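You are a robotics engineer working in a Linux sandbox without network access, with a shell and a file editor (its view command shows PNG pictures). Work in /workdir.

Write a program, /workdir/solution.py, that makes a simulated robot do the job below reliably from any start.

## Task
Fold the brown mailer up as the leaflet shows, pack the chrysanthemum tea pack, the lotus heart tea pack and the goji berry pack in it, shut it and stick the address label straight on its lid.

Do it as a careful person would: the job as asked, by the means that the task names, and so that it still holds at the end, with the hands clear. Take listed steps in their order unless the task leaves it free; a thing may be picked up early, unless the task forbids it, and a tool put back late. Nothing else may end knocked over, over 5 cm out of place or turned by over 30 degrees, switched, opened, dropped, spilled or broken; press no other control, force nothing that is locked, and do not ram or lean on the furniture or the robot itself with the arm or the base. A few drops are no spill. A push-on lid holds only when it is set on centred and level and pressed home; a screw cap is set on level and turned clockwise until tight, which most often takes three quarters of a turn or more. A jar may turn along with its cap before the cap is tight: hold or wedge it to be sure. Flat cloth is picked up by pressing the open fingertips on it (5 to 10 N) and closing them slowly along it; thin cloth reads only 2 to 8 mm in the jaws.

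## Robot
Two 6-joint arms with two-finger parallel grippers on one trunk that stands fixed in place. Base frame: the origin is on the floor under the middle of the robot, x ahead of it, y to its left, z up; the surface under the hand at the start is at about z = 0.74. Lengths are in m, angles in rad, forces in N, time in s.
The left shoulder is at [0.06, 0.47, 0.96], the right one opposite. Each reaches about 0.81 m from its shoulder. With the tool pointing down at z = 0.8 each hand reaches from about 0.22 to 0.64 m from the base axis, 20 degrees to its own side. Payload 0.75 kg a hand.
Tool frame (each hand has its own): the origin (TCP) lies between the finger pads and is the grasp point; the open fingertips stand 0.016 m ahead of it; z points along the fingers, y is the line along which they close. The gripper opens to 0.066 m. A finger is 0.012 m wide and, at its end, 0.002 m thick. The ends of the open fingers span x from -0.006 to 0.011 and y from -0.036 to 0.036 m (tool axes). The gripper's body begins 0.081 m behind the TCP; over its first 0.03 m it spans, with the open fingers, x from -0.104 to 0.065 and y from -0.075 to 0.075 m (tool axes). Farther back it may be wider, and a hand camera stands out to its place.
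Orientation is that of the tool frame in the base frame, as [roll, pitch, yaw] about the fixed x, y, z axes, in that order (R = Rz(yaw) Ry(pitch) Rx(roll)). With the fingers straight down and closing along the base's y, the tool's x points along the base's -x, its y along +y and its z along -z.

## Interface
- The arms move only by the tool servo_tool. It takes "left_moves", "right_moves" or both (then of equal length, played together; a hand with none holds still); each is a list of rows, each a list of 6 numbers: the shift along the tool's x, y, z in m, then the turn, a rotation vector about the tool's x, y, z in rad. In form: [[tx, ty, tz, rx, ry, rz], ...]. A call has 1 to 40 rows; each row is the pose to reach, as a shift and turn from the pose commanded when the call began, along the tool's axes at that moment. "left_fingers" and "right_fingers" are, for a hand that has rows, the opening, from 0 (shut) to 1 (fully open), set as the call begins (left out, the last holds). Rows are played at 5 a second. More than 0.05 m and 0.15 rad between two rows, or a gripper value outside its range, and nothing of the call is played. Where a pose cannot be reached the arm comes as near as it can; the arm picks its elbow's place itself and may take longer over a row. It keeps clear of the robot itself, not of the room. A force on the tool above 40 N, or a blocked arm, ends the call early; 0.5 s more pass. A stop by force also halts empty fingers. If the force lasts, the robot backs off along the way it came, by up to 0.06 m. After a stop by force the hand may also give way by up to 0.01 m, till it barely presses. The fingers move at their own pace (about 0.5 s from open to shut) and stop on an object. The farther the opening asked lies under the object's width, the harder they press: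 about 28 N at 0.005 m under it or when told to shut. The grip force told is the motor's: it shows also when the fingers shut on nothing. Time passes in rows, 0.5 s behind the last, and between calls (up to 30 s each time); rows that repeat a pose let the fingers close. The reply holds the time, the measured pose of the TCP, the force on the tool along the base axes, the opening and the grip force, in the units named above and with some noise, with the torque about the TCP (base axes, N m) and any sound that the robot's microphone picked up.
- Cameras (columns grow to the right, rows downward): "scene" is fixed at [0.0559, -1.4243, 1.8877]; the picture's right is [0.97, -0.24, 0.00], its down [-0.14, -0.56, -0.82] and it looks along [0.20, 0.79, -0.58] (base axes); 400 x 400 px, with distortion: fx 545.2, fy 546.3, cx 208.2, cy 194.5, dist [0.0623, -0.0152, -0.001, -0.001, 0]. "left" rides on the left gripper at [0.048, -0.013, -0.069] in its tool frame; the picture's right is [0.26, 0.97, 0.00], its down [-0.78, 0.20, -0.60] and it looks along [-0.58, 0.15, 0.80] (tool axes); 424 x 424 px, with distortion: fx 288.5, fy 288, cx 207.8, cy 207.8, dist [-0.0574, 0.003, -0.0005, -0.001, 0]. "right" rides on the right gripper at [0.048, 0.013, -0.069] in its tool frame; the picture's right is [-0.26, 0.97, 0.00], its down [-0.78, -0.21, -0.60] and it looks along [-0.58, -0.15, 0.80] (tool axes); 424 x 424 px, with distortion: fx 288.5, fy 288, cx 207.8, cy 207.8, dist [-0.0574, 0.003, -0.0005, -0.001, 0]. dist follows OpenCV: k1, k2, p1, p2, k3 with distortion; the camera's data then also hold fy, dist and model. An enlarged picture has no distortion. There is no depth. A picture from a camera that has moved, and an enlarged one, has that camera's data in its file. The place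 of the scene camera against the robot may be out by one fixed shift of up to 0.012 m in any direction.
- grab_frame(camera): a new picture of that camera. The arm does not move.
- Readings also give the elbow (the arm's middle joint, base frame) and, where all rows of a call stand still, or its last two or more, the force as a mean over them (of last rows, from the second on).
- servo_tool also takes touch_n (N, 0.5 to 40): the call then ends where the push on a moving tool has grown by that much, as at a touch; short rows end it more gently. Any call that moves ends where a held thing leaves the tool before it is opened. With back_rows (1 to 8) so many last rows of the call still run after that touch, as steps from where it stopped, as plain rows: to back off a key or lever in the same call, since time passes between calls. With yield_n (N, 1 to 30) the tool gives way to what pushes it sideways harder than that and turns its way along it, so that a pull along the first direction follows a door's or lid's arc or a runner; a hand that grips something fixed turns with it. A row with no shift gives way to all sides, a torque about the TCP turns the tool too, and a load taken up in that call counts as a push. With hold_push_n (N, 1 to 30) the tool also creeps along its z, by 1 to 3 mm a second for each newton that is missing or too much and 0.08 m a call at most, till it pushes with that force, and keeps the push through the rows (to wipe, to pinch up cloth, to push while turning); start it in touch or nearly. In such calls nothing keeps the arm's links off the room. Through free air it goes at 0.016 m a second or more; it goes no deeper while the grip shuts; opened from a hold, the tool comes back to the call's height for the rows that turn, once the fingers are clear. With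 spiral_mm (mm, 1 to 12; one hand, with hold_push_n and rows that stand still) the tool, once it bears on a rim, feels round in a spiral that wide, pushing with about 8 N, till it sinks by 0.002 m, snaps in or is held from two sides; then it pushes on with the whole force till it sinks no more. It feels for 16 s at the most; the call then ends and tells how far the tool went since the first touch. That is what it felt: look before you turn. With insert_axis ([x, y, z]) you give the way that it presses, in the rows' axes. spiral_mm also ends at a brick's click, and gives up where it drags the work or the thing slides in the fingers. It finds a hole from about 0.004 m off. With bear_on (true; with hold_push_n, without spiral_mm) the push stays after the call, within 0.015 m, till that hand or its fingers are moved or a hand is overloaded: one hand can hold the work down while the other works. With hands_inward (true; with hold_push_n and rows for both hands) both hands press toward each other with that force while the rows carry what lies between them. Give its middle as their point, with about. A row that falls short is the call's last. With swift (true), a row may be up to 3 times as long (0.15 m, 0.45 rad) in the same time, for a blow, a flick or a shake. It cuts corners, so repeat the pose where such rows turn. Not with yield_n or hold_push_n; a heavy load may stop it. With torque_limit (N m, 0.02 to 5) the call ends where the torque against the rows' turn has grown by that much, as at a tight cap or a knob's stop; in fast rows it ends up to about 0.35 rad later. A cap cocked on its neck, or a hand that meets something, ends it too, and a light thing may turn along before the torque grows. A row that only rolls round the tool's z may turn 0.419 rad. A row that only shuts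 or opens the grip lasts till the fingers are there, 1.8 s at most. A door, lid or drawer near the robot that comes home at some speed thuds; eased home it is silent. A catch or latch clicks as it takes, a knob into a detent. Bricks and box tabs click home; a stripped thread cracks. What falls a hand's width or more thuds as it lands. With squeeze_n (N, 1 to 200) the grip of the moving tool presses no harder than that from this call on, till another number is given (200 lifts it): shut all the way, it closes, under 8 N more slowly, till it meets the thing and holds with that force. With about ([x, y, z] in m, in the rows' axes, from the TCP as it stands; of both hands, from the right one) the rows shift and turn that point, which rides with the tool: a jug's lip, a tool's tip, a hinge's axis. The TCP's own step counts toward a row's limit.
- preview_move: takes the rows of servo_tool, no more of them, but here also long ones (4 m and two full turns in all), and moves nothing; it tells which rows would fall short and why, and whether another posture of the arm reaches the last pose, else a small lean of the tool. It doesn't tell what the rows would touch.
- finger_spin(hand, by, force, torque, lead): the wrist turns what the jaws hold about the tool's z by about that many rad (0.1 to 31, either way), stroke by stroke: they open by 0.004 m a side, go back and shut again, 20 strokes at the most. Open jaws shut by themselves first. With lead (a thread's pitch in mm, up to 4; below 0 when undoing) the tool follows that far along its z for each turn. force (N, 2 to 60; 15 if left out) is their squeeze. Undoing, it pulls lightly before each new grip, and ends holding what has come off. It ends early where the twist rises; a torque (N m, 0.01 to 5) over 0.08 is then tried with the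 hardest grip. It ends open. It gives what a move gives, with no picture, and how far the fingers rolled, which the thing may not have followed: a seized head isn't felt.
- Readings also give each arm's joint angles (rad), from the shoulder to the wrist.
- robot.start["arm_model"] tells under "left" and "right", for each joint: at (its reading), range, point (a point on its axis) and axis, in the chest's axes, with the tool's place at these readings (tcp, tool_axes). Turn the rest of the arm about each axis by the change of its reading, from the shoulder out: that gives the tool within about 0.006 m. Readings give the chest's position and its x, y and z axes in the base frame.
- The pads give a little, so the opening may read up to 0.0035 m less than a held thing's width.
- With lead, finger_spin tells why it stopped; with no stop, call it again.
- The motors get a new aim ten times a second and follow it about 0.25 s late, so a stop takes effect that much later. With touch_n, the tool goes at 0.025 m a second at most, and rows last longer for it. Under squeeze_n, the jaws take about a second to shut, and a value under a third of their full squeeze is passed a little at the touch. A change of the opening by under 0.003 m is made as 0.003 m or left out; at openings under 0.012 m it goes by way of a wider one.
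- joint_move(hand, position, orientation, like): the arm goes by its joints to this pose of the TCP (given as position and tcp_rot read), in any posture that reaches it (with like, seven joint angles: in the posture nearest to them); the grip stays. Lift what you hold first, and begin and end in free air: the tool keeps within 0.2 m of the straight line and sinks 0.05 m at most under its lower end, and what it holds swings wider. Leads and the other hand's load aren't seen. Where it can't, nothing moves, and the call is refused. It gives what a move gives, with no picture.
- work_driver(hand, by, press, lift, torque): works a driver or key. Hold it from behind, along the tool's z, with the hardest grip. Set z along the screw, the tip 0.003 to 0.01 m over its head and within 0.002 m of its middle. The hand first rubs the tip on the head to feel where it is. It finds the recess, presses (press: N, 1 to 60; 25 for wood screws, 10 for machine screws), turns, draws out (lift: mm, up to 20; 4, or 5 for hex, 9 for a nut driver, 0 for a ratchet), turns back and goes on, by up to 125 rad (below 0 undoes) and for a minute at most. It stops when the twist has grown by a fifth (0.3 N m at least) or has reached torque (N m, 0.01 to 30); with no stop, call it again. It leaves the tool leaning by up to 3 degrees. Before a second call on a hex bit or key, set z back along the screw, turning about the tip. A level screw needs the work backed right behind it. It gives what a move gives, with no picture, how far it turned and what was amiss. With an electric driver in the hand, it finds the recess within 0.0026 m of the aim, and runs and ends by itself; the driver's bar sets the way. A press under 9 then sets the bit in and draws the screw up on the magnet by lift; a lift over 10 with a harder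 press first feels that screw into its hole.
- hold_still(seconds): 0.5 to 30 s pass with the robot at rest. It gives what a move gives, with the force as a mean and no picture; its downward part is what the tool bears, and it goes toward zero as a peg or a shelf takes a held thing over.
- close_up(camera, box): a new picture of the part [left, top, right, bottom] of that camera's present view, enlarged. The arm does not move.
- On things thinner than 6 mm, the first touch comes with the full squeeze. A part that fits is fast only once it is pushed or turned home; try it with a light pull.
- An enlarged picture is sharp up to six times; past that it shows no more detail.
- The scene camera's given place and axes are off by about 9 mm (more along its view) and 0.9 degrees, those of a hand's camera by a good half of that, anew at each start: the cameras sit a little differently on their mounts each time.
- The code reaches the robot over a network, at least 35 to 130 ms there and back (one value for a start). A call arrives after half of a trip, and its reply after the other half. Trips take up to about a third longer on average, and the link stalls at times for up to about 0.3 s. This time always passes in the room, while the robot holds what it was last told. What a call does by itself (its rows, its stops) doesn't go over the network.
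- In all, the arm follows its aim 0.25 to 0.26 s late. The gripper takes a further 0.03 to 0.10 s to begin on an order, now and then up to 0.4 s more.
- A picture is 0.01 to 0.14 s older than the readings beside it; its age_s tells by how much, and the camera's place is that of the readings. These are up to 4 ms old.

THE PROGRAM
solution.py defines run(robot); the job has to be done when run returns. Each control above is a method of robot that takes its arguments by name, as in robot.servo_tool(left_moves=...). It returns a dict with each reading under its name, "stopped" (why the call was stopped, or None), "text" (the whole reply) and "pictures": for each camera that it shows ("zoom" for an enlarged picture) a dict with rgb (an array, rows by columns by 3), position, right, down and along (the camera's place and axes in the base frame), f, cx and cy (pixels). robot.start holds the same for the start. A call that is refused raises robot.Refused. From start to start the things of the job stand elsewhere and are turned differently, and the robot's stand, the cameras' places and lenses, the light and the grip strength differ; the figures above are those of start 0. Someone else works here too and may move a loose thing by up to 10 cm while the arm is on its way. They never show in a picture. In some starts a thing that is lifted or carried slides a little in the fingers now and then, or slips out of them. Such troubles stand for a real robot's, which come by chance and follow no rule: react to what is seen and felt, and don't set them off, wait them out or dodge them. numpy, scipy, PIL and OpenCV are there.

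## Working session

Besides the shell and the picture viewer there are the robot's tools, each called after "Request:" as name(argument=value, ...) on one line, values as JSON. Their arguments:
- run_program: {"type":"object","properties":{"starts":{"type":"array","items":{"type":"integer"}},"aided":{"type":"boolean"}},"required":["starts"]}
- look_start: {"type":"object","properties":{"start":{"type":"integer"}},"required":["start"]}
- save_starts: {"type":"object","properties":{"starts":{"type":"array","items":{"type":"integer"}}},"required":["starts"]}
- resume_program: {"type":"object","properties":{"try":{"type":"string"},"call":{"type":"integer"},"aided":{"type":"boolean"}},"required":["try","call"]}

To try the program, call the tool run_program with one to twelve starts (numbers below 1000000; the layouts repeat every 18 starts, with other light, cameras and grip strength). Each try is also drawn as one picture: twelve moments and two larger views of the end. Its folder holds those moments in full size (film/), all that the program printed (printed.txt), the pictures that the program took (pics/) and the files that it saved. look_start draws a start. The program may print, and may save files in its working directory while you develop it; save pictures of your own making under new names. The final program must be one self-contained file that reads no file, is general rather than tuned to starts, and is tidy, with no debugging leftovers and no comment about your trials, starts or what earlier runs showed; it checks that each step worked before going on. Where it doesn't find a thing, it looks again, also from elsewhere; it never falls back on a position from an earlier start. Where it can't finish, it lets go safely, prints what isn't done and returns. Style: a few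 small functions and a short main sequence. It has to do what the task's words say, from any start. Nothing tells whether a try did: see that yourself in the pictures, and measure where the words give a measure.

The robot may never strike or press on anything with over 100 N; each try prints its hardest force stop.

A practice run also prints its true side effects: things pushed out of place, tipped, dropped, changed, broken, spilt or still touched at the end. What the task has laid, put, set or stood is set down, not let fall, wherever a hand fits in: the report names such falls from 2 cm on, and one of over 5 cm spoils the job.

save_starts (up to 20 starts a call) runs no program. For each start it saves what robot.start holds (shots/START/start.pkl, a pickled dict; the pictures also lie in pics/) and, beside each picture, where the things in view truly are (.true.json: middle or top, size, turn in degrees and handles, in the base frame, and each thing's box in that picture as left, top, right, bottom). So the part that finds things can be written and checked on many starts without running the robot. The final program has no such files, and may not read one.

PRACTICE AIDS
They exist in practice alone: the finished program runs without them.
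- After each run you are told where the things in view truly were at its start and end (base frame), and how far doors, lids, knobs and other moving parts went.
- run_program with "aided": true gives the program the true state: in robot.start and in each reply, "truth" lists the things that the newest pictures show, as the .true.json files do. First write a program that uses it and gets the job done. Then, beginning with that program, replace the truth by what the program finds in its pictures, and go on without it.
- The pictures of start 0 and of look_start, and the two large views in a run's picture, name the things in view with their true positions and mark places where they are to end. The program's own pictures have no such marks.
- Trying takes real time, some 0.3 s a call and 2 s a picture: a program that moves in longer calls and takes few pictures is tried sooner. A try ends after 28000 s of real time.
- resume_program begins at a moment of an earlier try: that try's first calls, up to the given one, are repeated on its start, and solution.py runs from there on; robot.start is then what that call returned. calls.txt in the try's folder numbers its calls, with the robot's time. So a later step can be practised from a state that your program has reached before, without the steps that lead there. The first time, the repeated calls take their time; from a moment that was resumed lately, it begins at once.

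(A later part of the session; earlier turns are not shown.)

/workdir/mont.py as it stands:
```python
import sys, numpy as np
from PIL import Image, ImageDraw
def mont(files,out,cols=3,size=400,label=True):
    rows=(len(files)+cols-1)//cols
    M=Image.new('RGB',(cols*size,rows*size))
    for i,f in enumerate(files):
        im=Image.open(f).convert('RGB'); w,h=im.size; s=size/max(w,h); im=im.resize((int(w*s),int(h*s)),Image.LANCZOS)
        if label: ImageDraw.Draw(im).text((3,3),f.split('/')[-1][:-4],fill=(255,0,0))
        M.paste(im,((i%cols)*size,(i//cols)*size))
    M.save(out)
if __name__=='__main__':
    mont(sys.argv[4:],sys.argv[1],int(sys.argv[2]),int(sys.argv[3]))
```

```bash
cd /workdir; cat > dev/lib.py <<'EOF'
import numpy as np, cv2, pickle, time
from scipy.spatial.transform import Rotation as Ro, Slerp
np.set_printoptions(precision=4,suppress=True,linewidth=200)
SIDE={'left':1,'right':-1}
def Rz(a): c,s=np.cos(a),np.sin(a); return np.array([[c,-s,0],[s,c,0],[0,0,1.]])
def Ry(a): c,s=np.cos(a),np.sin(a); return np.array([[c,0,s],[0,1,0],[-s,0,c]])
def Rx(a): c,s=np.cos(a),np.sin(a); return np.array([[1,0,0],[0,c,-s],[0,s,c]])
def T(R=np.eye(3),p=(0,0,0)):
    M=np.eye(4); M[:3,:3]=R; M[:3,3]=p; return M
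inv=np.linalg.inv
def unit(v): v=np.array(v,float); return v/np.linalg.norm(v)
rad=np.radians; deg=np.degrees
def fk(hand,q):
    s=-SIDE[hand]; q0,q1,q3,q4,q5,q6=q
    B=Rz(s*q0); sh=np.array([0.06,-s*0.47,0.96]); el=sh+B@Ry(q1)@[0.0595,0,0.3]; F=B@Ry(q1+q3); w=el+F@[0,0,0.3]
    R=F@Rz(s*q4)@Ry(q5)@Rz(s*q6)
    return T(R,w+0.1998*R[:,2]),el,w
LIM=np.array([[-3.054,3.054],[-1.815,1.2217],[0.035,3.1067],[-3.054,3.054],[-1.8326,2.199],[-3.054,3.054]])
def ik(hand,M,flip=False):
    s=-SIDE[hand]; R=M[:3,:3]; w=M[:3,3]-0.1998*R[:,2]-[0.06,-s*0.47,0.96]
    a=np.arctan2(w[1],w[0]); r=np.hypot(w[0],w[1]); d=np.linalg.norm(w); L=np.hypot(0.0595,0.3); b=np.arctan2(0.0595,0.3)
    c=(d*d-L*L-0.09)/(2*L*0.3)
    if abs(c)>1: return None
    e=np.arccos(c); q1=np.arctan2(r,w[2])-np.arctan2(0.3*np.sin(e),L+0.3*np.cos(e))-b; q3=e+b
    W=(Rz(a)@Ry(q1+q3)).T@R; g=-1 if flip else 1
    q5=g*np.arccos(np.clip(W[2,2],-1,1)); q4=np.arctan2(g*W[1,2],g*W[0,2]); q6=np.arctan2(g*W[2,1],-g*W[2,0])
    return np.array([s*a,q1,q3,s*q4,q5,s*q6])
def tool(z,x):
    z=unit(z); x=np.array(x,float); x=unit(x-z*(x@z)); return np.column_stack([x,np.cross(z,x),z])
def interp(A,B,ds=0.02,da=0.12,n=None):
    rv=Ro.from_matrix(A[:3,:3].T@B[:3,:3]).as_rotvec(); d=B[:3,3]-A[:3,3]
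    if n is None: n=max(1,int(np.ceil(max(np.linalg.norm(d)/ds,np.linalg.norm(rv)/da))))
    return [T(A[:3,:3]@Ro.from_rotvec(rv*k/n).as_matrix(),A[:3,3]+d*k/n) for k in range(1,n+1)]
class Bot:
    def __init__(s,robot):
        s.r=robot; s.last=robot.start; s.log=[]; s.f=open('log.txt','w'); s.npic=0
        s.cmd={h:s.pose(h) for h in SIDE}; s.truth=robot.start.get('truth'); s.log.append(('start',{},robot.start))
    def say(s,*a): print(*a,file=s.f,flush=True)
    def pose(s,h): return T(Ro.from_euler('xyz',s.last[h+'_tcp_rot']).as_matrix(),s.last[h+'_position'])
    def call(s,name,**k):
        r=getattr(s.r,name)(**k)
        if 'left_position' in r: s.last=r
        if 'truth' in r: s.truth=r['truth']
        s.log.append((name,k,dict(r,state=s.last if r is not s.last else None)))
        return r
    def play(s,paths,**k):
        n=max(len(p) for p in paths.values()); paths={h:list(p)+[p[-1]]*(n-len(p)) for h,p in paths.items()}
        for i in range(0,n,40):
            a=dict(k)
            for h,p in paths.items():
                I=inv(s.cmd[h]); rows=[]
                for M in p[i:i+40]:
                    D=I@M; rows.append([float(x) for x in list(D[:3,3])+list(Ro.from_matrix(D[:3,:3]).as_rotvec())])
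                a[h+'_moves']=rows
            r=s.call('servo_tool',**a)
            for h,p in paths.items(): s.cmd[h]=p[i:i+40][-1]
            if r['stopped']:
                s.say('STOP',r['stopped'])
                for h in paths: s.cmd[h]=s.pose(h)
                break
        return r
    def go(s,ds=0.03,da=0.14,**k):
        goals={h:k.pop(h) for h in SIDE if h in k}; paths={}
        for h,G in goals.items():
            if not isinstance(G,list): G=[G]
            A=s.cmd[h]; paths[h]=[]
            for B in G: paths[h]+=interp(A,B,ds,da); A=B
        return s.play(paths,**k)
    def show(s,tag,hands=('left','right')):
        r=s.last; o=f'{tag} #{len(s.log)-1} t={r["clock"]}'
        for h in hands:
            M=s.pose(h); o+=f' | {h[0]} p={np.round(M[:3,3]*1000,1)} e={np.round((M[:3,3]-s.cmd[h][:3,3])*1000,1)} er={np.round(deg(Ro.from_matrix(M[:3,:3]@s.cmd[h][:3,:3].T).as_rotvec()),1)} F={r[h+"_ft_force"]} w={r[h+"_width"]}'
        s.say(o)
    def pic(s,cam): return s.call('grab_frame',camera=cam)['pictures'][cam]
    def zoom(s,P,half,cam='scene'):
        c=s.log[0][2]['pictures'].get('scene') or s.pic('scene'); d=np.array(P)-c['position']; z=d@c['along']
        u=c['cx']+c['f']*(d@c['right'])/z; v=c['cy']+c['f']*(d@c['down'])/z; h=half*c['f']/z
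        h=min(h,199); u=np.clip(u,h,399-h); v=np.clip(v,h,399-h)
        return s.call('close_up',camera=cam,box=[u-h,v-h,u+h,v+h])['pictures']['zoom']
    def thing(s,n):
        for t in s.truth:
            if t['name']==n: return t
    def box(s):
        m=s.thing('brown mailer'); return T(Rz(rad(m['yaw']+90)),[m['centre'][0],m['centre'][1],0.74])
    def angles(s,tag=''):
        m=s.thing('brown mailer')
        ab=lambda n:''.join(w[0] for w in n.split()[2:]).upper()
        s.say('  ',tag,m and (m['centre'],m['yaw'],m['tilt']),' '.join(f"{ab(t['name'])}={t['now']:.0f}" for t in sorted(s.truth,key=lambda t:t['name']) if 'now' in t and abs(t['now'])>0.4))
    def save(s): pickle.dump(s.log,open('log.pkl','wb'))
EOF
cat > mk.sh <<'EOF'
#!/bin/bash
# mk.sh exp.py : lib + experiment -> solution.py
cd /workdir; cat dev/lib.py "$@" > solution.py; python3 -m py_compile solution.py
EOF
chmod +x mk.sh
cat > dev/e1.py <<'EOF'
def run(robot):
    b=Bot(robot)
    try:
        D=tool([0,0,-1],[-1,0,0]); B=b.box()
        b.go(left=T(D,[0.3,0.4,1.05]))
        for i,(p,z,x) in enumerate([([0.27,-0.08,1.05],[0,0,-1],[-1,0,0]),([0.30,-0.10,1.05],[-.4,0.2,-1],[-1,0,0]),([0.33,-0.13,1.0],[0,0.2,-1],[0,-1,0]),([0.33,-0.08,0.9],[0,0.2,-1],[0,-1,0]),([0.33,-0.03,0.8],[0,0.4,-1],[0,-1,0]),([0.33,-0.03,0.8],[0,0.4,-1],[-1,0,0]),([0.33,-0.13,0.8],[0,0.,-1],[-1,0,0]),([0.33,-0.2,0.8],[0,1,-1],[0,-1,0]),([0.45,-0.1,0.85],[0,0,-1],[0,-1,0]),([0.25,-0.1,0.85],[0,0,-1],[0,-1,0])]):
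            b.go(right=T(tool(z,x),p),right_fingers=1 if i<5 else 0); b.show(str(i),['right']); b.call('hold_still',seconds=0.5); b.show(str(i),['right']); b.pic('right')
        for p in [[0.33,-0.05],[0.33,-0.28]]:
            b.go(right=T(tool([0,0,-1],[0,-1,0]),p+[0.85]))
            b.go(right=T(tool([0,0,-1],[0,-1,0]),p+[0.785])); b.show('above',['right'])
            for z in [0.772,0.764,0.76,0.756,0.752,0.748,0.744]:
                b.go(right=T(tool([0,0,-1],[0,-1,0]),p+[z])); b.show('z%.3f'%z,['right'])
            b.pic('right'); b.angles()
            b.go(right=T(tool([0,0,-1],[0,-1,0]),p+[0.785])); b.show('above',['right'])
            r=b.go(right=T(tool([0,0,-1],[0,-1,0]),p+[0.74]),touch_n=3,ds=0.004); b.show('touch',['right']); b.say(r['text'])
            b.go(right=T(tool([0,0,-1],[0,-1,0]),p+[0.85])); b.show('up',['right'])
    finally: b.save()
EOF
./mk.sh dev/e1.py
```

```text
(no output)
```

Request:
run_program(starts=[3], aided=true)

```text
start 3: the program ran to its end; ended at 57 s after 57 calls; force stops 0; side effects: none; picture: runs/004_start3/film.png
truly, at the start (base frame, m): brown mailer middle [0.328, -0.001, 0.741], turned -94.0 degrees; chrysanthemum tea pack middle [0.521, 0.203, 0.756], turned -4.0 degrees; brown mailer inside top [0.332, -0.001, 0.743], turned -94.0 degrees; lotus heart tea pack middle [0.532, 0.29, 0.756], turned -11.0 degrees; goji berry pack middle [0.543, 0.378, 0.756], turned -5.0 degrees; address label middle [0.382, -0.39, 0.815], turned -79.0 degrees; brown mailer left inner wall middle [0.34, 0.201, 0.742], turned to -0.0 degrees (shut 90.0, open 0.0); brown mailer left wall top middle [0.338, 0.165, 0.742], turned to -0.0 degrees (shut 90.0, open 0.0); brown mailer left outer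 wall middle [0.336, 0.13, 0.741], turned to 0.0 degrees (shut 90.0, open 0.0); brown mailer right front ear middle [0.23, -0.117, 0.741], turned to -0.0 degrees (shut 90.0, open 0.0); brown mailer right outer wall middle [0.32, -0.132, 0.741], turned to 0.0 degrees (shut 90.0, open 0.0); brown mailer front wall middle [0.237, 0.005, 0.741], turned to 0.0 degrees (shut 90.0, open 0.0); brown mailer right wall top middle [0.318, -0.168, 0.741], turned to -0.0 degrees (shut 90.0, open 0.0); brown mailer left back ear middle [0.425, 0.114, 0.741], turned to 0.0 degrees (shut 90.0, open 0.0); brown mailer left front ear middle [0.245, 0.125, 0.741], turned to -0.0 degrees (shut 90.0, open 0.0); brown mailer right inner wall middle [0.316, -0.203, 0.741], turned to -0.0 degrees (shut 90.0, open 0.0)
truly, at the end (base frame, m): brown mailer middle [0.327, -0.002, 0.742], turned -93.0 degrees; chrysanthemum tea pack middle [0.521, 0.203, 0.756], turned -4.0 degrees; brown mailer inside top [0.331, -0.002, 0.743], turned -93.0 degrees; lotus heart tea pack middle [0.532, 0.29, 0.756], turned -11.0 degrees; goji berry pack middle [0.543, 0.378, 0.756], turned -5.0 degrees; address label middle [0.382, -0.39, 0.815], turned -79.0 degrees; brown mailer right inner wall middle [0.315, -0.204, 0.742], turned to -0.0 degrees (shut 90.0, open 0.0); brown mailer right wall top middle [0.317, -0.169, 0.742], turned to -0.0 degrees (shut 90.0, open 0.0); label feeder middle [0.422, -0.383, 0.777], turned -79.0 degrees; brown mailer right outer wall middle [0.319, -0.133, 0.742], turned to 0.0 degrees (shut 90.0, open 0.0); brown mailer right back ear middle [0.41, -0.128, 0.742], turned to 0.0 degrees (shut 90.0, open 0.0); brown mailer right front ear middle [0.23, -0.118, 0.742],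 turned to 0.0 degrees (shut 90.0, open 0.0); brown mailer right lid wing middle [0.502, -0.124, 0.742], turned to 0.0 degrees (shut 90.0, open 0.0); brown mailer back wall middle [0.419, -0.008, 0.742], turned to -0.0 degrees (shut 90.0, open 0.0); brown mailer front wall middle [0.236, 0.004, 0.742], turned to 0.0 degrees (shut 90.0, open 0.0); brown mailer lid middle [0.509, -0.013, 0.742], turned to 0.0 degrees (shut 90.0, open 0.0)
truly, parts that move: brown mailer left inner wall turns from 90 (shut) to 0 (open) degrees: -0 at the start, -0 to -0 on the way, 0 at the end; brown mailer left wall top turns from 90 (shut) to 0 (open) degrees: -0 at the start, -0 to -0 on the way, -0 at the end; brown mailer left outer wall turns from 90 (shut) to 0 (open) degrees: 0 at the start, 0 to 0 on the way, 0 at the end; brown mailer right front ear turns from 90 (shut) to 0 (open) degrees: -0 at the start, -0 to -0 on the way, 0 at the end; brown mailer right outer wall turns from 90 (shut) to 0 (open) degrees: 0 at the start, 0 to 0 on the way, 0 at the end; brown mailer front wall turns from 90 (shut) to 0 (open) degrees: 0 at the start, 0 to 0 on the way, 0 at the end; brown mailer right wall top turns from 90 (shut) to 0 (open) degrees: -0 at the start, -0 to -0 on the way, -0 at the end; brown mailer left back ear turns from 90 (shut) to 0 (open) degrees: 0 at the start, 0 to 0 on the way, 0 at the end
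```

```bash
cd /workdir; cat runs/004_start3/log.txt | grep -v "chest\|elbow\|^left"; python3 mont.py pics/a.png 4 400 $(ls runs/004_start3/pics/*right.png | tail -n +2)
```

```text
0 #2 t=2.5 | r p=[ 273.   -79.6 1051.8] e=[3.  0.4 1.8] er=[-0.1  0.2  0.1] F=[2.5, 3.2, 2.2] w=0.066
0 #3 t=3.5 | r p=[ 272.5  -79.3 1051. ] e=[2.5 0.7 1. ] er=[-0.1  0.1  0.1] F=[2.3, 3.7, 2.4] w=0.066
1 #5 t=4.9 | r p=[ 298.8  -99.8 1054.5] e=[-1.2  0.2  4.5] er=[ 0.2 -0.9 -0.4] F=[-3.4, -2.5, -0.8] w=0.066
1 #6 t=6.0 | r p=[ 298.5  -99.6 1054.5] e=[-1.5  0.4  4.5] er=[ 0.3 -0.6 -0.3] F=[-2.6, -2.5, -1.4] w=0.066
2 #8 t=9.0 | r p=[ 330.2 -127.3  993.1] e=[ 0.2  2.7 -6.9] er=[-0.8  0.9 -0.1] F=[4.2, 4.9, 0.9] w=0.066
2 #9 t=10.0 | r p=[ 330.3 -127.5  992.8] e=[ 0.3  2.5 -7.2] er=[-0.8  0.8 -0. ] F=[4.0, 5.0, 1.7] w=0.066
3 #11 t=11.4 | r p=[330.6 -81.3 907.7] e=[ 0.6 -1.3  7.7] er=[ 0.7 -0.5  0.1] F=[1.8, 1.1, 2.3] w=0.066
3 #12 t=12.5 | r p=[330.7 -80.8 906.8] e=[ 0.7 -0.8  6.8] er=[ 0.7 -0.4  0.1] F=[1.0, 0.3, 1.6] w=0.066
4 #14 t=13.9 | r p=[329.9 -29.5 804.7] e=[-0.1  0.5  4.7] er=[ 0.2  0.  -0.1] F=[-0.4, -0.8, 0.8] w=0.066
4 #15 t=14.9 | r p=[329.8 -28.8 803.6] e=[-0.2  1.2  3.6] er=[ 0.3  0.1 -0.1] F=[-1.1, -2.9, 2.8] w=0.066
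5 #17 t=17.9 | r p=[329.6 -28.9 803.3] e=[-0.4  1.1  3.3] er=[ 0.3 -0.1  0.6] F=[-2.1, -3.2, 0.7] w=0.0
5 #18 t=19.0 | r p=[329.7 -28.9 803.3] e=[-0.3  1.1  3.3] er=[0.3 0.  0.5] F=[-0.8, -1.4, 1.4] w=0.0
6 #20 t=20.4 | r p=[ 327.3 -127.6  791.7] e=[-2.7  2.4 -8.3] er=[-0.   0.8  0.3] F=[3.8, 4.0, -2.8] w=0.0
6 #21 t=21.4 | r p=[ 327.5 -129.5  791.6] e=[-2.5  0.5 -8.4] er=[-0.4  0.6  0.2] F=[4.1, 5.4, -3.1] w=0.0
7 #23 t=24.6 | r p=[ 332.3 -196.3  805.8] e=[2.3 3.7 5.8] er=[ 1.  -0.6 -0.4] F=[-0.8, 0.5, 2.8] w=0.0
7 #24 t=25.7 | r p=[ 331.9 -196.8  805.5] e=[1.9 3.2 5.5] er=[ 1.  -0.5 -0.2] F=[-0.4, 1.2, 1.3] w=0.0
8 #26 t=27.5 | r p=[ 446.  -102.3  852.5] e=[-4.  -2.3  2.5] er=[ 0.7  0.3 -0.1] F=[-6.9, -5.3, -1.0] w=0.0
8 #27 t=28.6 | r p=[ 447.5 -102.1  853. ] e=[-2.5 -2.1  3. ] er=[ 0.4  0.2 -0. ] F=[-6.5, -7.1, 0.6] w=0.0
9 #29 t=30.5 | r p=[ 251.4 -101.   843.7] e=[ 1.4 -1.  -6.3] er=[-0.8  0.5 -0.1] F=[3.0, 5.8, -1.7] w=0.0
9 #30 t=31.6 | r p=[ 250.4 -101.6  843.6] e=[ 0.4 -1.6 -6.4] er=[-0.8  0.5 -0. ] F=[2.5, 6.5, -1.2] w=0.0
above #33 t=34.1 | r p=[331.3 -47.6 790.9] e=[1.3 2.4 5.9] er=[ 0.7 -0.4 -0. ] F=[2.3, 1.1, 2.0] w=0.0
z0.772 #34 t=34.9 | r p=[331.3 -47.4 777.5] e=[1.3 2.6 5.5] er=[ 0.6 -0.3 -0. ] F=[1.0, 1.5, 1.6] w=0.0
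z0.764 #35 t=35.6 | r p=[331.2 -47.4 770.5] e=[1.2 2.6 6.5] er=[ 0.6 -0.3 -0. ] F=[0.6, 0.3, 1.1] w=0.0
z0.760 #36 t=36.4 | r p=[331.2 -47.5 766.2] e=[1.2 2.5 6.2] er=[ 0.6 -0.3 -0. ] F=[0.3, 0.9, 1.3] w=0.0
z0.756 #37 t=37.1 | r p=[331.1 -47.4 761.7] e=[1.1 2.6 5.7] er=[ 0.6 -0.3 -0. ] F=[0.8, 0.8, 1.9] w=0.0
z0.752 #38 t=37.8 | r p=[331.2 -46.7 760.2] e=[1.2 3.3 8.2] er=[ 0.8 -0.4 -0. ] F=[1.3, 0.4, 5.9] w=0.0
z0.748 #39 t=38.6 | r p=[331.3 -46.6 760.2] e=[ 1.3  3.4 12.2] er=[ 0.8 -0.4 -0. ] F=[-3.5, -4.9, 11.5] w=0.0
z0.744 #40 t=39.3 | r p=[331.5 -46.3 760.2] e=[ 1.5  3.7 16.2] er=[ 0.9 -0.5 -0. ] F=[-5.6, -8.7, 17.6] w=0.0
    ([0.328, 0.0, 0.741], -94.0, 0) 
above #42 t=40.3 | r p=[327.  -54.1 769.2] e=[ -3.   -4.1 -15.8] er=[-1.3  0.9 -0. ] F=[1.1, 1.1, -2.9] w=0.0
STOP stopped in row 7 (right hand): the force on the tool changed by as much as was asked; the commanded pose now lies on the row's line, as far along as the tool got
touch #43 t=42.3 | r p=[329.7 -49.7 768.8] e=[0. 0. 0.] er=[0. 0. 0.] F=[-1.3, -2.6, 0.6] w=0.0
clock: 42.3
right_position: [0.3297, -0.0497, 0.7688]
right_tcp_rot: [3.138, -0.002, -1.571]
right_ft_force: [-1.3, -2.6, 0.6]
right_moment: [0.11, -0.07, 0.02]
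right_width: 0.0
right_gripper_force: 25.9
right_joint angles: [1.0, 0.764, 0.0, 1.395, 0.0, 0.986, -0.572]
right joints allow a turn about the tool's z of: [3.491, -2.443]
stopped in row 7 (right hand): the force on the tool changed by as much as was asked; the commanded pose now lies on the row's line, as far along as the tool got
up #44 t=43.5 | r p=[325.5 -57.  836. ] e=[ -4.5  -7.  -14. ] er=[-1.4  1.  -0. ] F=[-0.6, -0.1, -3.2] w=0.0
above #46 t=46.9 | r p=[ 332.6 -275.2  793.9] e=[2.6 4.8 8.9] er=[ 1.  -0.5 -0. ] F=[2.0, 0.6, 3.0] w=0.0
z0.772 #47 t=47.6 | r p=[ 333.  -274.7  780.2] e=[3.  5.3 8.2] er=[ 0.9 -0.5 -0. ] F=[0.8, 0.5, 2.1] w=0.0
z0.764 #48 t=48.4 | r p=[ 332.4 -274.4  772.9] e=[2.4 5.6 8.9] er=[ 1.  -0.5  0.1] F=[1.2, -0.4, 2.2] w=0.0
z0.760 #49 t=49.1 | r p=[ 332.  -274.5  769.4] e=[2.  5.5 9.4] er=[ 1.  -0.5  0.1] F=[1.8, 0.5, 2.2] w=0.0
z0.756 #50 t=49.9 | r p=[ 331.5 -274.7  764. ] e=[1.5 5.3 8. ] er=[ 0.8 -0.3  0.1] F=[0.2, 0.4, 1.5] w=0.0
z0.752 #51 t=50.6 | r p=[ 331.9 -274.2  760.4] e=[1.9 5.8 8.4] er=[ 0.9 -0.5 -0. ] F=[0.2, 0.4, 2.7] w=0.0
z0.748 #52 t=51.4 | r p=[ 331.5 -275.   756.4] e=[1.5 5.  8.4] er=[ 0.9 -0.3  0.1] F=[-3.0, -1.2, 9.4] w=0.0
z0.744 #53 t=52.1 | r p=[ 331.6 -275.   756.4] e=[ 1.6  5.  12.4] er=[ 0.9 -0.4  0.1] F=[-6.6, -5.6, 21.5] w=0.0
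    ([0.327, -0.002, 0.742], -93.0, 0) 
above #55 t=53.1 | r p=[ 327.6 -277.5  781.1] e=[-2.4  2.5 -3.9] er=[0.3 0.6 0.1] F=[3.2, 2.6, -2.2] w=0.0
STOP stopped in row 12 (right hand): the force on the tool changed by as much as was asked; the commanded pose now lies on the row's line, as far along as the tool got
touch #56 t=56.1 | r p=[ 331.8 -275.8  756.3] e=[0. 0. 0.] er=[0. 0. 0.] F=[1.3, 0.6, 3.5] w=0.0
clock: 56.1
right_position: [0.3318, -0.2758, 0.7563]
right_tcp_rot: [-3.136, 0.017, -1.569]
right_ft_force: [1.3, 0.6, 3.5]
right_moment: [-0.02, -0.12, 0.01]
right_width: 0.0
right_gripper_force: 25.5
right_joint angles: [0.614, 0.41, 0.0, 2.182, 0.019, 0.538, -0.976]
right joints allow a turn about the tool's z of: [4.014, -2.094]
stopped in row 12 (right hand): the force on the tool changed by as much as was asked; the commanded pose now lies on the row's line, as far along as the tool got
up #57 t=57.4 | r p=[ 324.7 -285.6  841.2] e=[-5.3 -5.6 -8.8] er=[-0.9  1.5  0.1] F=[-0.7, -0.3, -2.9] w=0.0
```

View /workdir/pics/a.png

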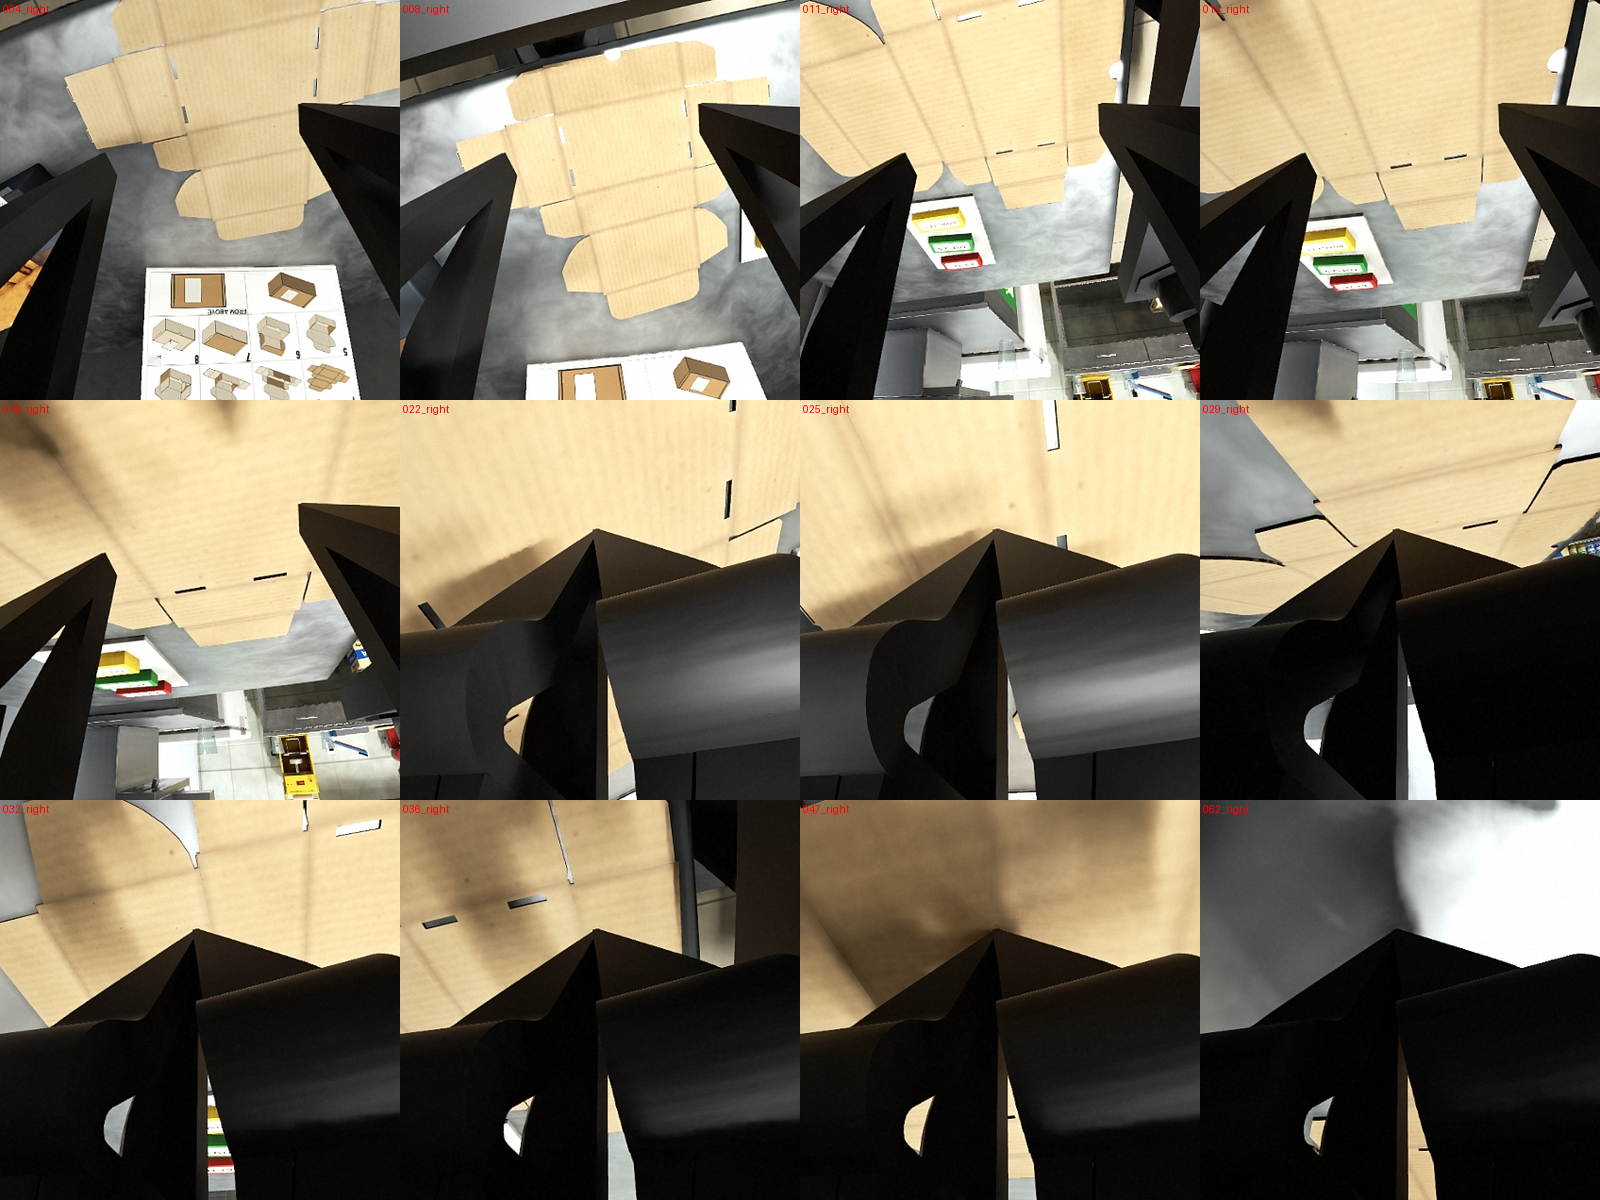

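```bash
cd /workdir; cat > dev/an1.py <<'EOF'
import sys; sys.path.insert(0,'dev')
from lib import *
L=pickle.load(open(sys.argv[1]+'/log.pkl','rb')); h=sys.argv[2]
r=L[0][2]; cmd=T(Ro.from_euler('xyz',r[h+'_tcp_rot']).as_matrix(),r[h+'_position']); qp=None
for i,(n,k,r) in enumerate(L):
    if h+'_position' not in r: continue
    q=np.delete(r[h+'_joint angles'],2); M=T(Ro.from_euler('xyz',r[h+'_tcp_rot']).as_matrix(),r[h+'_position'])
    if h+'_moves' in k:
        row=k[h+'_moves'][-1]; cmd=cmd@T(Ro.from_rotvec(row[3:]).as_matrix(),row[:3])
        if r['stopped']: cmd=M
    qc=ik(h,cmd,q[4]<0)
    if n=='servo_tool': print(i,'err',np.round((q-qc)*1000).astype(int),'dq',np.round((q-qp)*1000).astype(int),'fk',np.round((fk(h,q)[0]-M)[:3,3]*1000,1),r[h+'_ft_force'])
    qp=q
EOF
python3 dev/an1.py runs/004_start3 right
```

```text
1 err [-1  1 -1  2  3  1] dq [ 0  0 -1  0  2  2] fk [ 0.2 -0.2 -0.6] [-2.7, -3.1, -2.4]
2 err [ -7   9 -18   2  12  -9] dq [ 14  -2  40   0 -51  12] fk [ 0.1 -0.3 -0.5] [2.5, 3.2, 2.2]
5 err [  7 -13   1  -7  -5  10] dq [-248   30   -4  398   66 -241] fk [-0.7  0.4  0.5] [-3.4, -2.5, -0.8]
8 err [  4  23 -12   2   9   5] dq [   21  -143   368  -263  -449 -1585] fk [-0.4  0.1  0.4] [4.2, 4.9, 0.9]
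11 err [ -4 -19   3   1   2  -7] dq [  70  175   38    5 -255   31] fk [0.7 0.3 0.7] [1.8, 1.1, 2.3]
14 err [  0 -10   1  -2   7   5] dq [  22  229   35  243 -377 -186] fk [-0.1 -0.3 -0.1] [-0.4, -0.8, 0.8]
17 err [  0  -5  -1   6   7 -15] dq [   0    2    0    3    3 1553] fk [-0.4 -0.3 -0.4] [-2.1, -3.2, 0.7]
20 err [  2  23  -7  16  -7 -12] dq [ -33  -54   89 -378  248  251] fk [0.3 0.1 0.1] [3.8, 4.0, -2.8]
23 err [  5 -12  -3  15   3  -4] dq [ -452  -157   572  1541  -184 -3398] fk [0.2 0.1 0.3] [-0.8, 0.5, 2.8]
26 err [ -3 -24  36  12 -16  -7] dq [  309   347 -1164 -1534   562  1687] fk [ 0.2 -0.5  0.1] [-6.9, -5.3, -1.0]
29 err [-5 20 -7  2  4 -6] dq [ 334 -344  649   -5 -286  337] fk [ 0.  -0.4 -0.3] [3.0, 5.8, -1.7]
32 err [  3 -11   7   0  -2   2] dq [ -91  216 -417   -2  178  -91] fk [-0.2  0.3  0.6] [-4.2, -6.2, -0.2]
33 err [  1 -11  -1   0  -1  -1] dq [  -2  107   35    0 -150   -3] fk [-0.1 -0.  -0.2] [2.3, 1.1, 2.0]
34 err [ 1 -9 -3  0  0 -1] dq [  0  26   1   0 -26   0] fk [ 0.  0. -0.] [1.0, 1.5, 1.6]
35 err [  1 -11  -4   0   4  -1] dq [  0  14   0   0 -12   0] fk [ 0.  -0.2 -0. ] [0.6, 0.3, 1.1]
36 err [  1 -10  -4   0   1  -1] dq [  0   9   0   0 -11   0] fk [ 0.3  0.3 -0.2] [0.3, 0.9, 1.3]
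37 err [  1 -10  -2   0   1  -1] dq [ 0  8  2  0 -8  0] fk [ 0.  -0.4 -0.2] [0.8, 0.8, 1.9]
38 err [  1 -16  -2   0   2  -1] dq [ 0  2  0  0 -7  0] fk [ 0.4 -0.2  0.3] [1.3, 0.4, 5.9]
39 err [  1 -24  -1   0  10  -1] dq [0 0 0 0 0 0] fk [ 0.3 -0.3  0.3] [-3.5, -4.9, 11.5]
40 err [  1 -33  -3   0  16  -1] dq [ 0  0 -2  0 -2  0] fk [0.8 0.3 0.8] [-5.6, -8.7, 17.6]
42 err [ 1 31  0  0 -2 -1] dq [  0 -17   0   0  65   0] fk [ 0.  -0.   0.3] [1.1, 1.1, -2.9]
43 err [ 0 -1  0 -2  1  0] dq [  0   1  -1   0 -25   0] fk [ 0.1 -0.1  0.4] [-1.3, -2.6, 0.6]
44 err [  1  12  28   0 -10  -1] dq [   0 -127  -14    0  168    0] fk [-0.4 -0.1  0.3] [-0.6, -0.1, -3.2]
45 err [ 3 15 -4 10 -2 -5] dq [-384 -469  752   10 -304 -391] fk [0.3 0.3 0.2] [4.0, 2.9, -0.4]
46 err [  3 -22  -8  12  15  -9] dq [   0  132   40    2 -197   -4] fk [-0.4 -0.3 -0.1] [2.0, 0.6, 3.0]
47 err [  3 -18 -11  14  13  -9] dq [  0  42   0   2 -42   0] fk [ 0.1 -0.  -0.3] [0.8, 0.5, 2.1]
48 err [  5 -24  -9  14  13  -9] dq [  2  18   3   0 -25   0] fk [0.6 0.4 0.5] [1.2, -0.4, 2.2]
49 err [  5 -24  -7  14  15  -9] dq [  0  12   2   0 -10   0] fk [ 0.1 -0.2 -0.3] [1.8, 0.5, 2.2]
50 err [  5 -21  -7  16  15  -9] dq [  0  15   0   2 -12   0] fk [ 0.1 -0.2  0.1] [0.2, 0.4, 1.5]
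51 err [  5 -22  -6  16  13  -9] dq [  0  11   0   0 -14   0] fk [ 0.2 -0.3  0. ] [0.2, 0.4, 2.7]
52 err [  5 -23  -6  16  14 -11] dq [  0  12   0   0 -11  -2] fk [0.4 0.3 0.1] [-3.0, -1.2, 9.4]
53 err [  5 -35  -3  16  26 -11] dq [0 0 2 0 0 0] fk [-0.4 -0.2 -0.3] [-6.6, -5.6, 21.5]
55 err [  5  13  -1  16  -4 -11] dq [  0 -75   0   0  95   0] fk [-0.3 -0.2 -0.1] [3.2, 2.6, -2.2]
56 err [ 0  1  1 -2  1  0] dq [ -4  75   2   3 -96  -7] fk [-0.6 -0.6 -0.5] [1.3, 0.6, 3.5]
57 err [-6 16 15  2 -2 -9] dq [  -7 -241  -30  -17  312    9] fk [ 0.2 -0.1  0.3] [-0.7, -0.3, -2.9]
```

```bash
cd /workdir; cat > dev/vis0.py <<'EOF'
import sys; sys.path.insert(0,'/workdir/dev')
from lib import *
from PIL import Image
def camT(c): 
    R=np.column_stack([c['right'],c['down'],c['along']]); return T(Ro.from_matrix(R).as_matrix(),c['position'])
def proj(c,Pc):
    x=Pc[...,0]/Pc[...,2]; y=Pc[...,1]/Pc[...,2]
    if 'dist' in c:
        k1,k2,p1,p2,k3=c['dist']; r=np.minimum(x*x+y*y,2.); g=1+k1*r+k2*r*r+k3*r**3
        x,y=x*g+2*p1*x*y+p2*(r+2*x*x),y*g+p1*(r+2*y*y)+2*p2*x*y
    return np.stack([c['cx']+c['f']*x,c['cy']+c.get('fy',c['f'])*y],-1)
def app(M,P): return np.asarray(P)@M[:3,:3].T+M[:3,3]
def rectify(c,CB,lo,hi,res,z=0.003):
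    u,v=np.meshgrid(np.arange(lo[0],hi[0],res),np.arange(hi[1],lo[1],-res))
    p=proj(c,app(CB,np.stack([u,v,np.full_like(u,z)],-1))).astype(np.float32)
    return cv2.remap(c['rgb'],p[...,0],p[...,1],cv2.INTER_CUBIC)
EOF
cat > dev/e2.py <<'EOF'
def run(robot):
    b=Bot(robot)
    try:
        D=tool([0,0,-1],[-1,0,0]); B=b.box()
        b.go(left=T(D,[0.3,0.45,1.0]),right=T(D,[0.3,-0.45,1.0]))
        b.call('hold_still',seconds=1)
        b.pic('scene')
        b.zoom((B@[0.08,0,0,1])[:3],0.26)
        for u in [-0.05,0.07,0.2]:
            for v in [-0.15,0,0.15]: b.zoom((B@[u,v,0,1])[:3],0.11)
    finally: b.save()
EOF
./mk.sh dev/e2.py
```

```text
(no output)
```

Request:
run_program(starts=[16], aided=true)

```text
start 16: the program ran to its end; ended at 6 s after 13 calls; force stops 0; side effects: none; picture: runs/005_start16/film.png
truly, at the start (base frame, m): brown mailer middle [0.361, -0.053, 0.741], turned -77.0 degrees; chrysanthemum tea pack middle [0.546, 0.426, 0.756], turned 129.0 degrees; brown mailer inside top [0.365, -0.052, 0.743], turned -77.0 degrees; lotus heart tea pack middle [0.476, 0.374, 0.756], turned 122.0 degrees; goji berry pack middle [0.405, 0.322, 0.756], turned 128.0 degrees; address label middle [0.403, -0.399, 0.815], turned -58.0 degrees; tea board middle [0.476, 0.374, 0.744], turned 126.0 degrees; brown mailer front wall middle [0.272, -0.073, 0.741], turned to 0.0 degrees (shut 90.0, open 0.0); brown mailer right front ear middle [0.3, -0.191, 0.741], turned to -0.0 degrees (shut 90.0, open 0.0); brown mailer left front ear middle [0.246, 0.045, 0.741], turned to -0.0 degrees (shut 90.0, open 0.0); brown mailer right outer wall middle [0.39, -0.181, 0.741], turned to 0.0 degrees (shut 90.0, open 0.0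); brown mailer left inner wall middle [0.316, 0.144, 0.742], turned to -0.0 degrees (shut 90.0, open 0.0); brown mailer left outer wall middle [0.332, 0.075, 0.741], turned to 0.0 degrees (shut 90.0, open 0.0); brown mailer back wall middle [0.45, -0.033, 0.741], turned to -0.0 degrees (shut 90.0, open 0.0); brown mailer left lid wing middle [0.513, 0.096, 0.741], turned to 0.0 degrees (shut 90.0, open 0.0); brown mailer right wall top middle [0.398, -0.216, 0.741], turned to -0.0 degrees (shut 90.0, open 0.0)
truly, at the end (base frame, m): brown mailer middle [0.361, -0.053, 0.741], turned -77.0 degrees; chrysanthemum tea pack middle [0.546, 0.426, 0.756], turned 129.0 degrees; brown mailer inside top [0.365, -0.052, 0.743], turned -77.0 degrees; lotus heart tea pack middle [0.476, 0.374, 0.756], turned 122.0 degrees; goji berry pack middle [0.405, 0.322, 0.756], turned 128.0 degrees; address label middle [0.403, -0.399, 0.815], turned -58.0 degrees; label feeder middle [0.438, -0.377, 0.777], turned -58.0 degrees; tea board middle [0.476, 0.374, 0.744], turned 126.0 degrees; brown mailer right inner wall middle [0.406, -0.25, 0.741], turned to -0.0 degrees (shut 90.0, open 0.0); brown mailer right wall top middle [0.398, -0.216, 0.741], turned to -0.0 degrees (shut 90.0, open 0.0); brown mailer right front ear middle [0.3, -0.191, 0.741], turned to -0.0 degrees (shut 90.0, open 0.0); brown mailer right outer wall middle [0.39, -0.181, 0.741], turned to 0.0 degrees (shut 90.0, open 0.0); brown mailer left inner wall middle [0.316, 0.144, 0.742], turned to -0.0 degrees (shut 90.0, open 0.0); orange t-shirt middle [0.637, -0.558, 0.772], its own corners (two of the hem, then the upper outer ends) [[0.633, -0.479, 0.741], [0.641, -0.551, 0.741], [0.539, -0.607, 0.741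], [0.714, -0.503, 0.741]], the middle of its top edge [0.614, -0.642, 0.745], 20% lying open; brown mailer left wall top middle [0.324, 0.11, 0.742], turned to -0.0 degrees (shut 90.0, open 0.0); brown mailer right back ear middle [0.476, -0.151, 0.741], turned to 0.0 degrees (shut 90.0, open 0.0)
truly, parts that move: brown mailer front wall turns from 90 (shut) to 0 (open) degrees: 0 at the start, 0 to 0 on the way, 0 at the end; brown mailer right front ear turns from 90 (shut) to 0 (open) degrees: -0 at the start, -0 to -0 on the way, -0 at the end; brown mailer left front ear turns from 90 (shut) to 0 (open) degrees: -0 at the start, -0 to -0 on the way, -0 at the end; brown mailer right outer wall turns from 90 (shut) to 0 (open) degrees: 0 at the start, 0 to 0 on the way, 0 at the end; brown mailer left inner wall turns from 90 (shut) to 0 (open) degrees: -0 at the start, -0 to -0 on the way, -0 at the end; brown mailer left outer wall turns from 90 (shut) to 0 (open) degrees: 0 at the start, 0 to 0 on the way, 0 at the end; brown mailer back wall turns from 90 (shut) to 0 (open) degrees: -0 at the start, -0 to -0 on the way, -0 at the end; brown mailer left lid wing turns from 90 (shut) to 0 (open) degrees: 0 at the start, 0 to 0 on the way, 0 at the end
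```

```bash
cd /workdir; cat > dev/an2.py <<'EOF'
from vis0 import *
L=pickle.load(open('runs/005_start16/log.pkl','rb'))
Z=[r['pictures']['zoom'] for n,k,r in L if n=='close_up']
B=T(Rz(rad(13)),[0.361,-0.053,0.74])
lo=(-0.15,-0.27);hi=(0.35,0.27);res=0.0004
out=rectify(Z[0],inv(camT(Z[0]))@B,lo,hi,res)
for c in Z[1:]:
    im=rectify(c,inv(camT(c))@B,lo,hi,res); m=rectify(dict(c,rgb=np.pad(np.ones((390,390),np.uint8),5)),inv(camT(c))@B,lo,hi,res)
    out[m>0]=im[m>0]
Image.fromarray(out).save('pics/rect.png')
for i in range(-150,351,50):
    x=int((i/1000-lo[0])/res); cv2.line(out,(x,0),(x,15),(255,0,0)); cv2.putText(out,str(i),(x,28),0,0.5,(255,0,0))
for i in range(-250,251,50):
    y=int((hi[1]-i/1000)/res); cv2.line(out,(0,y),(15,y),(255,0,0)); cv2.putText(out,str(i),(16,y),0,0.5,(255,0,0))
Image.fromarray(out).save('pics/a.png')
EOF
python3 dev/an2.py
```

```text
(no output)
```

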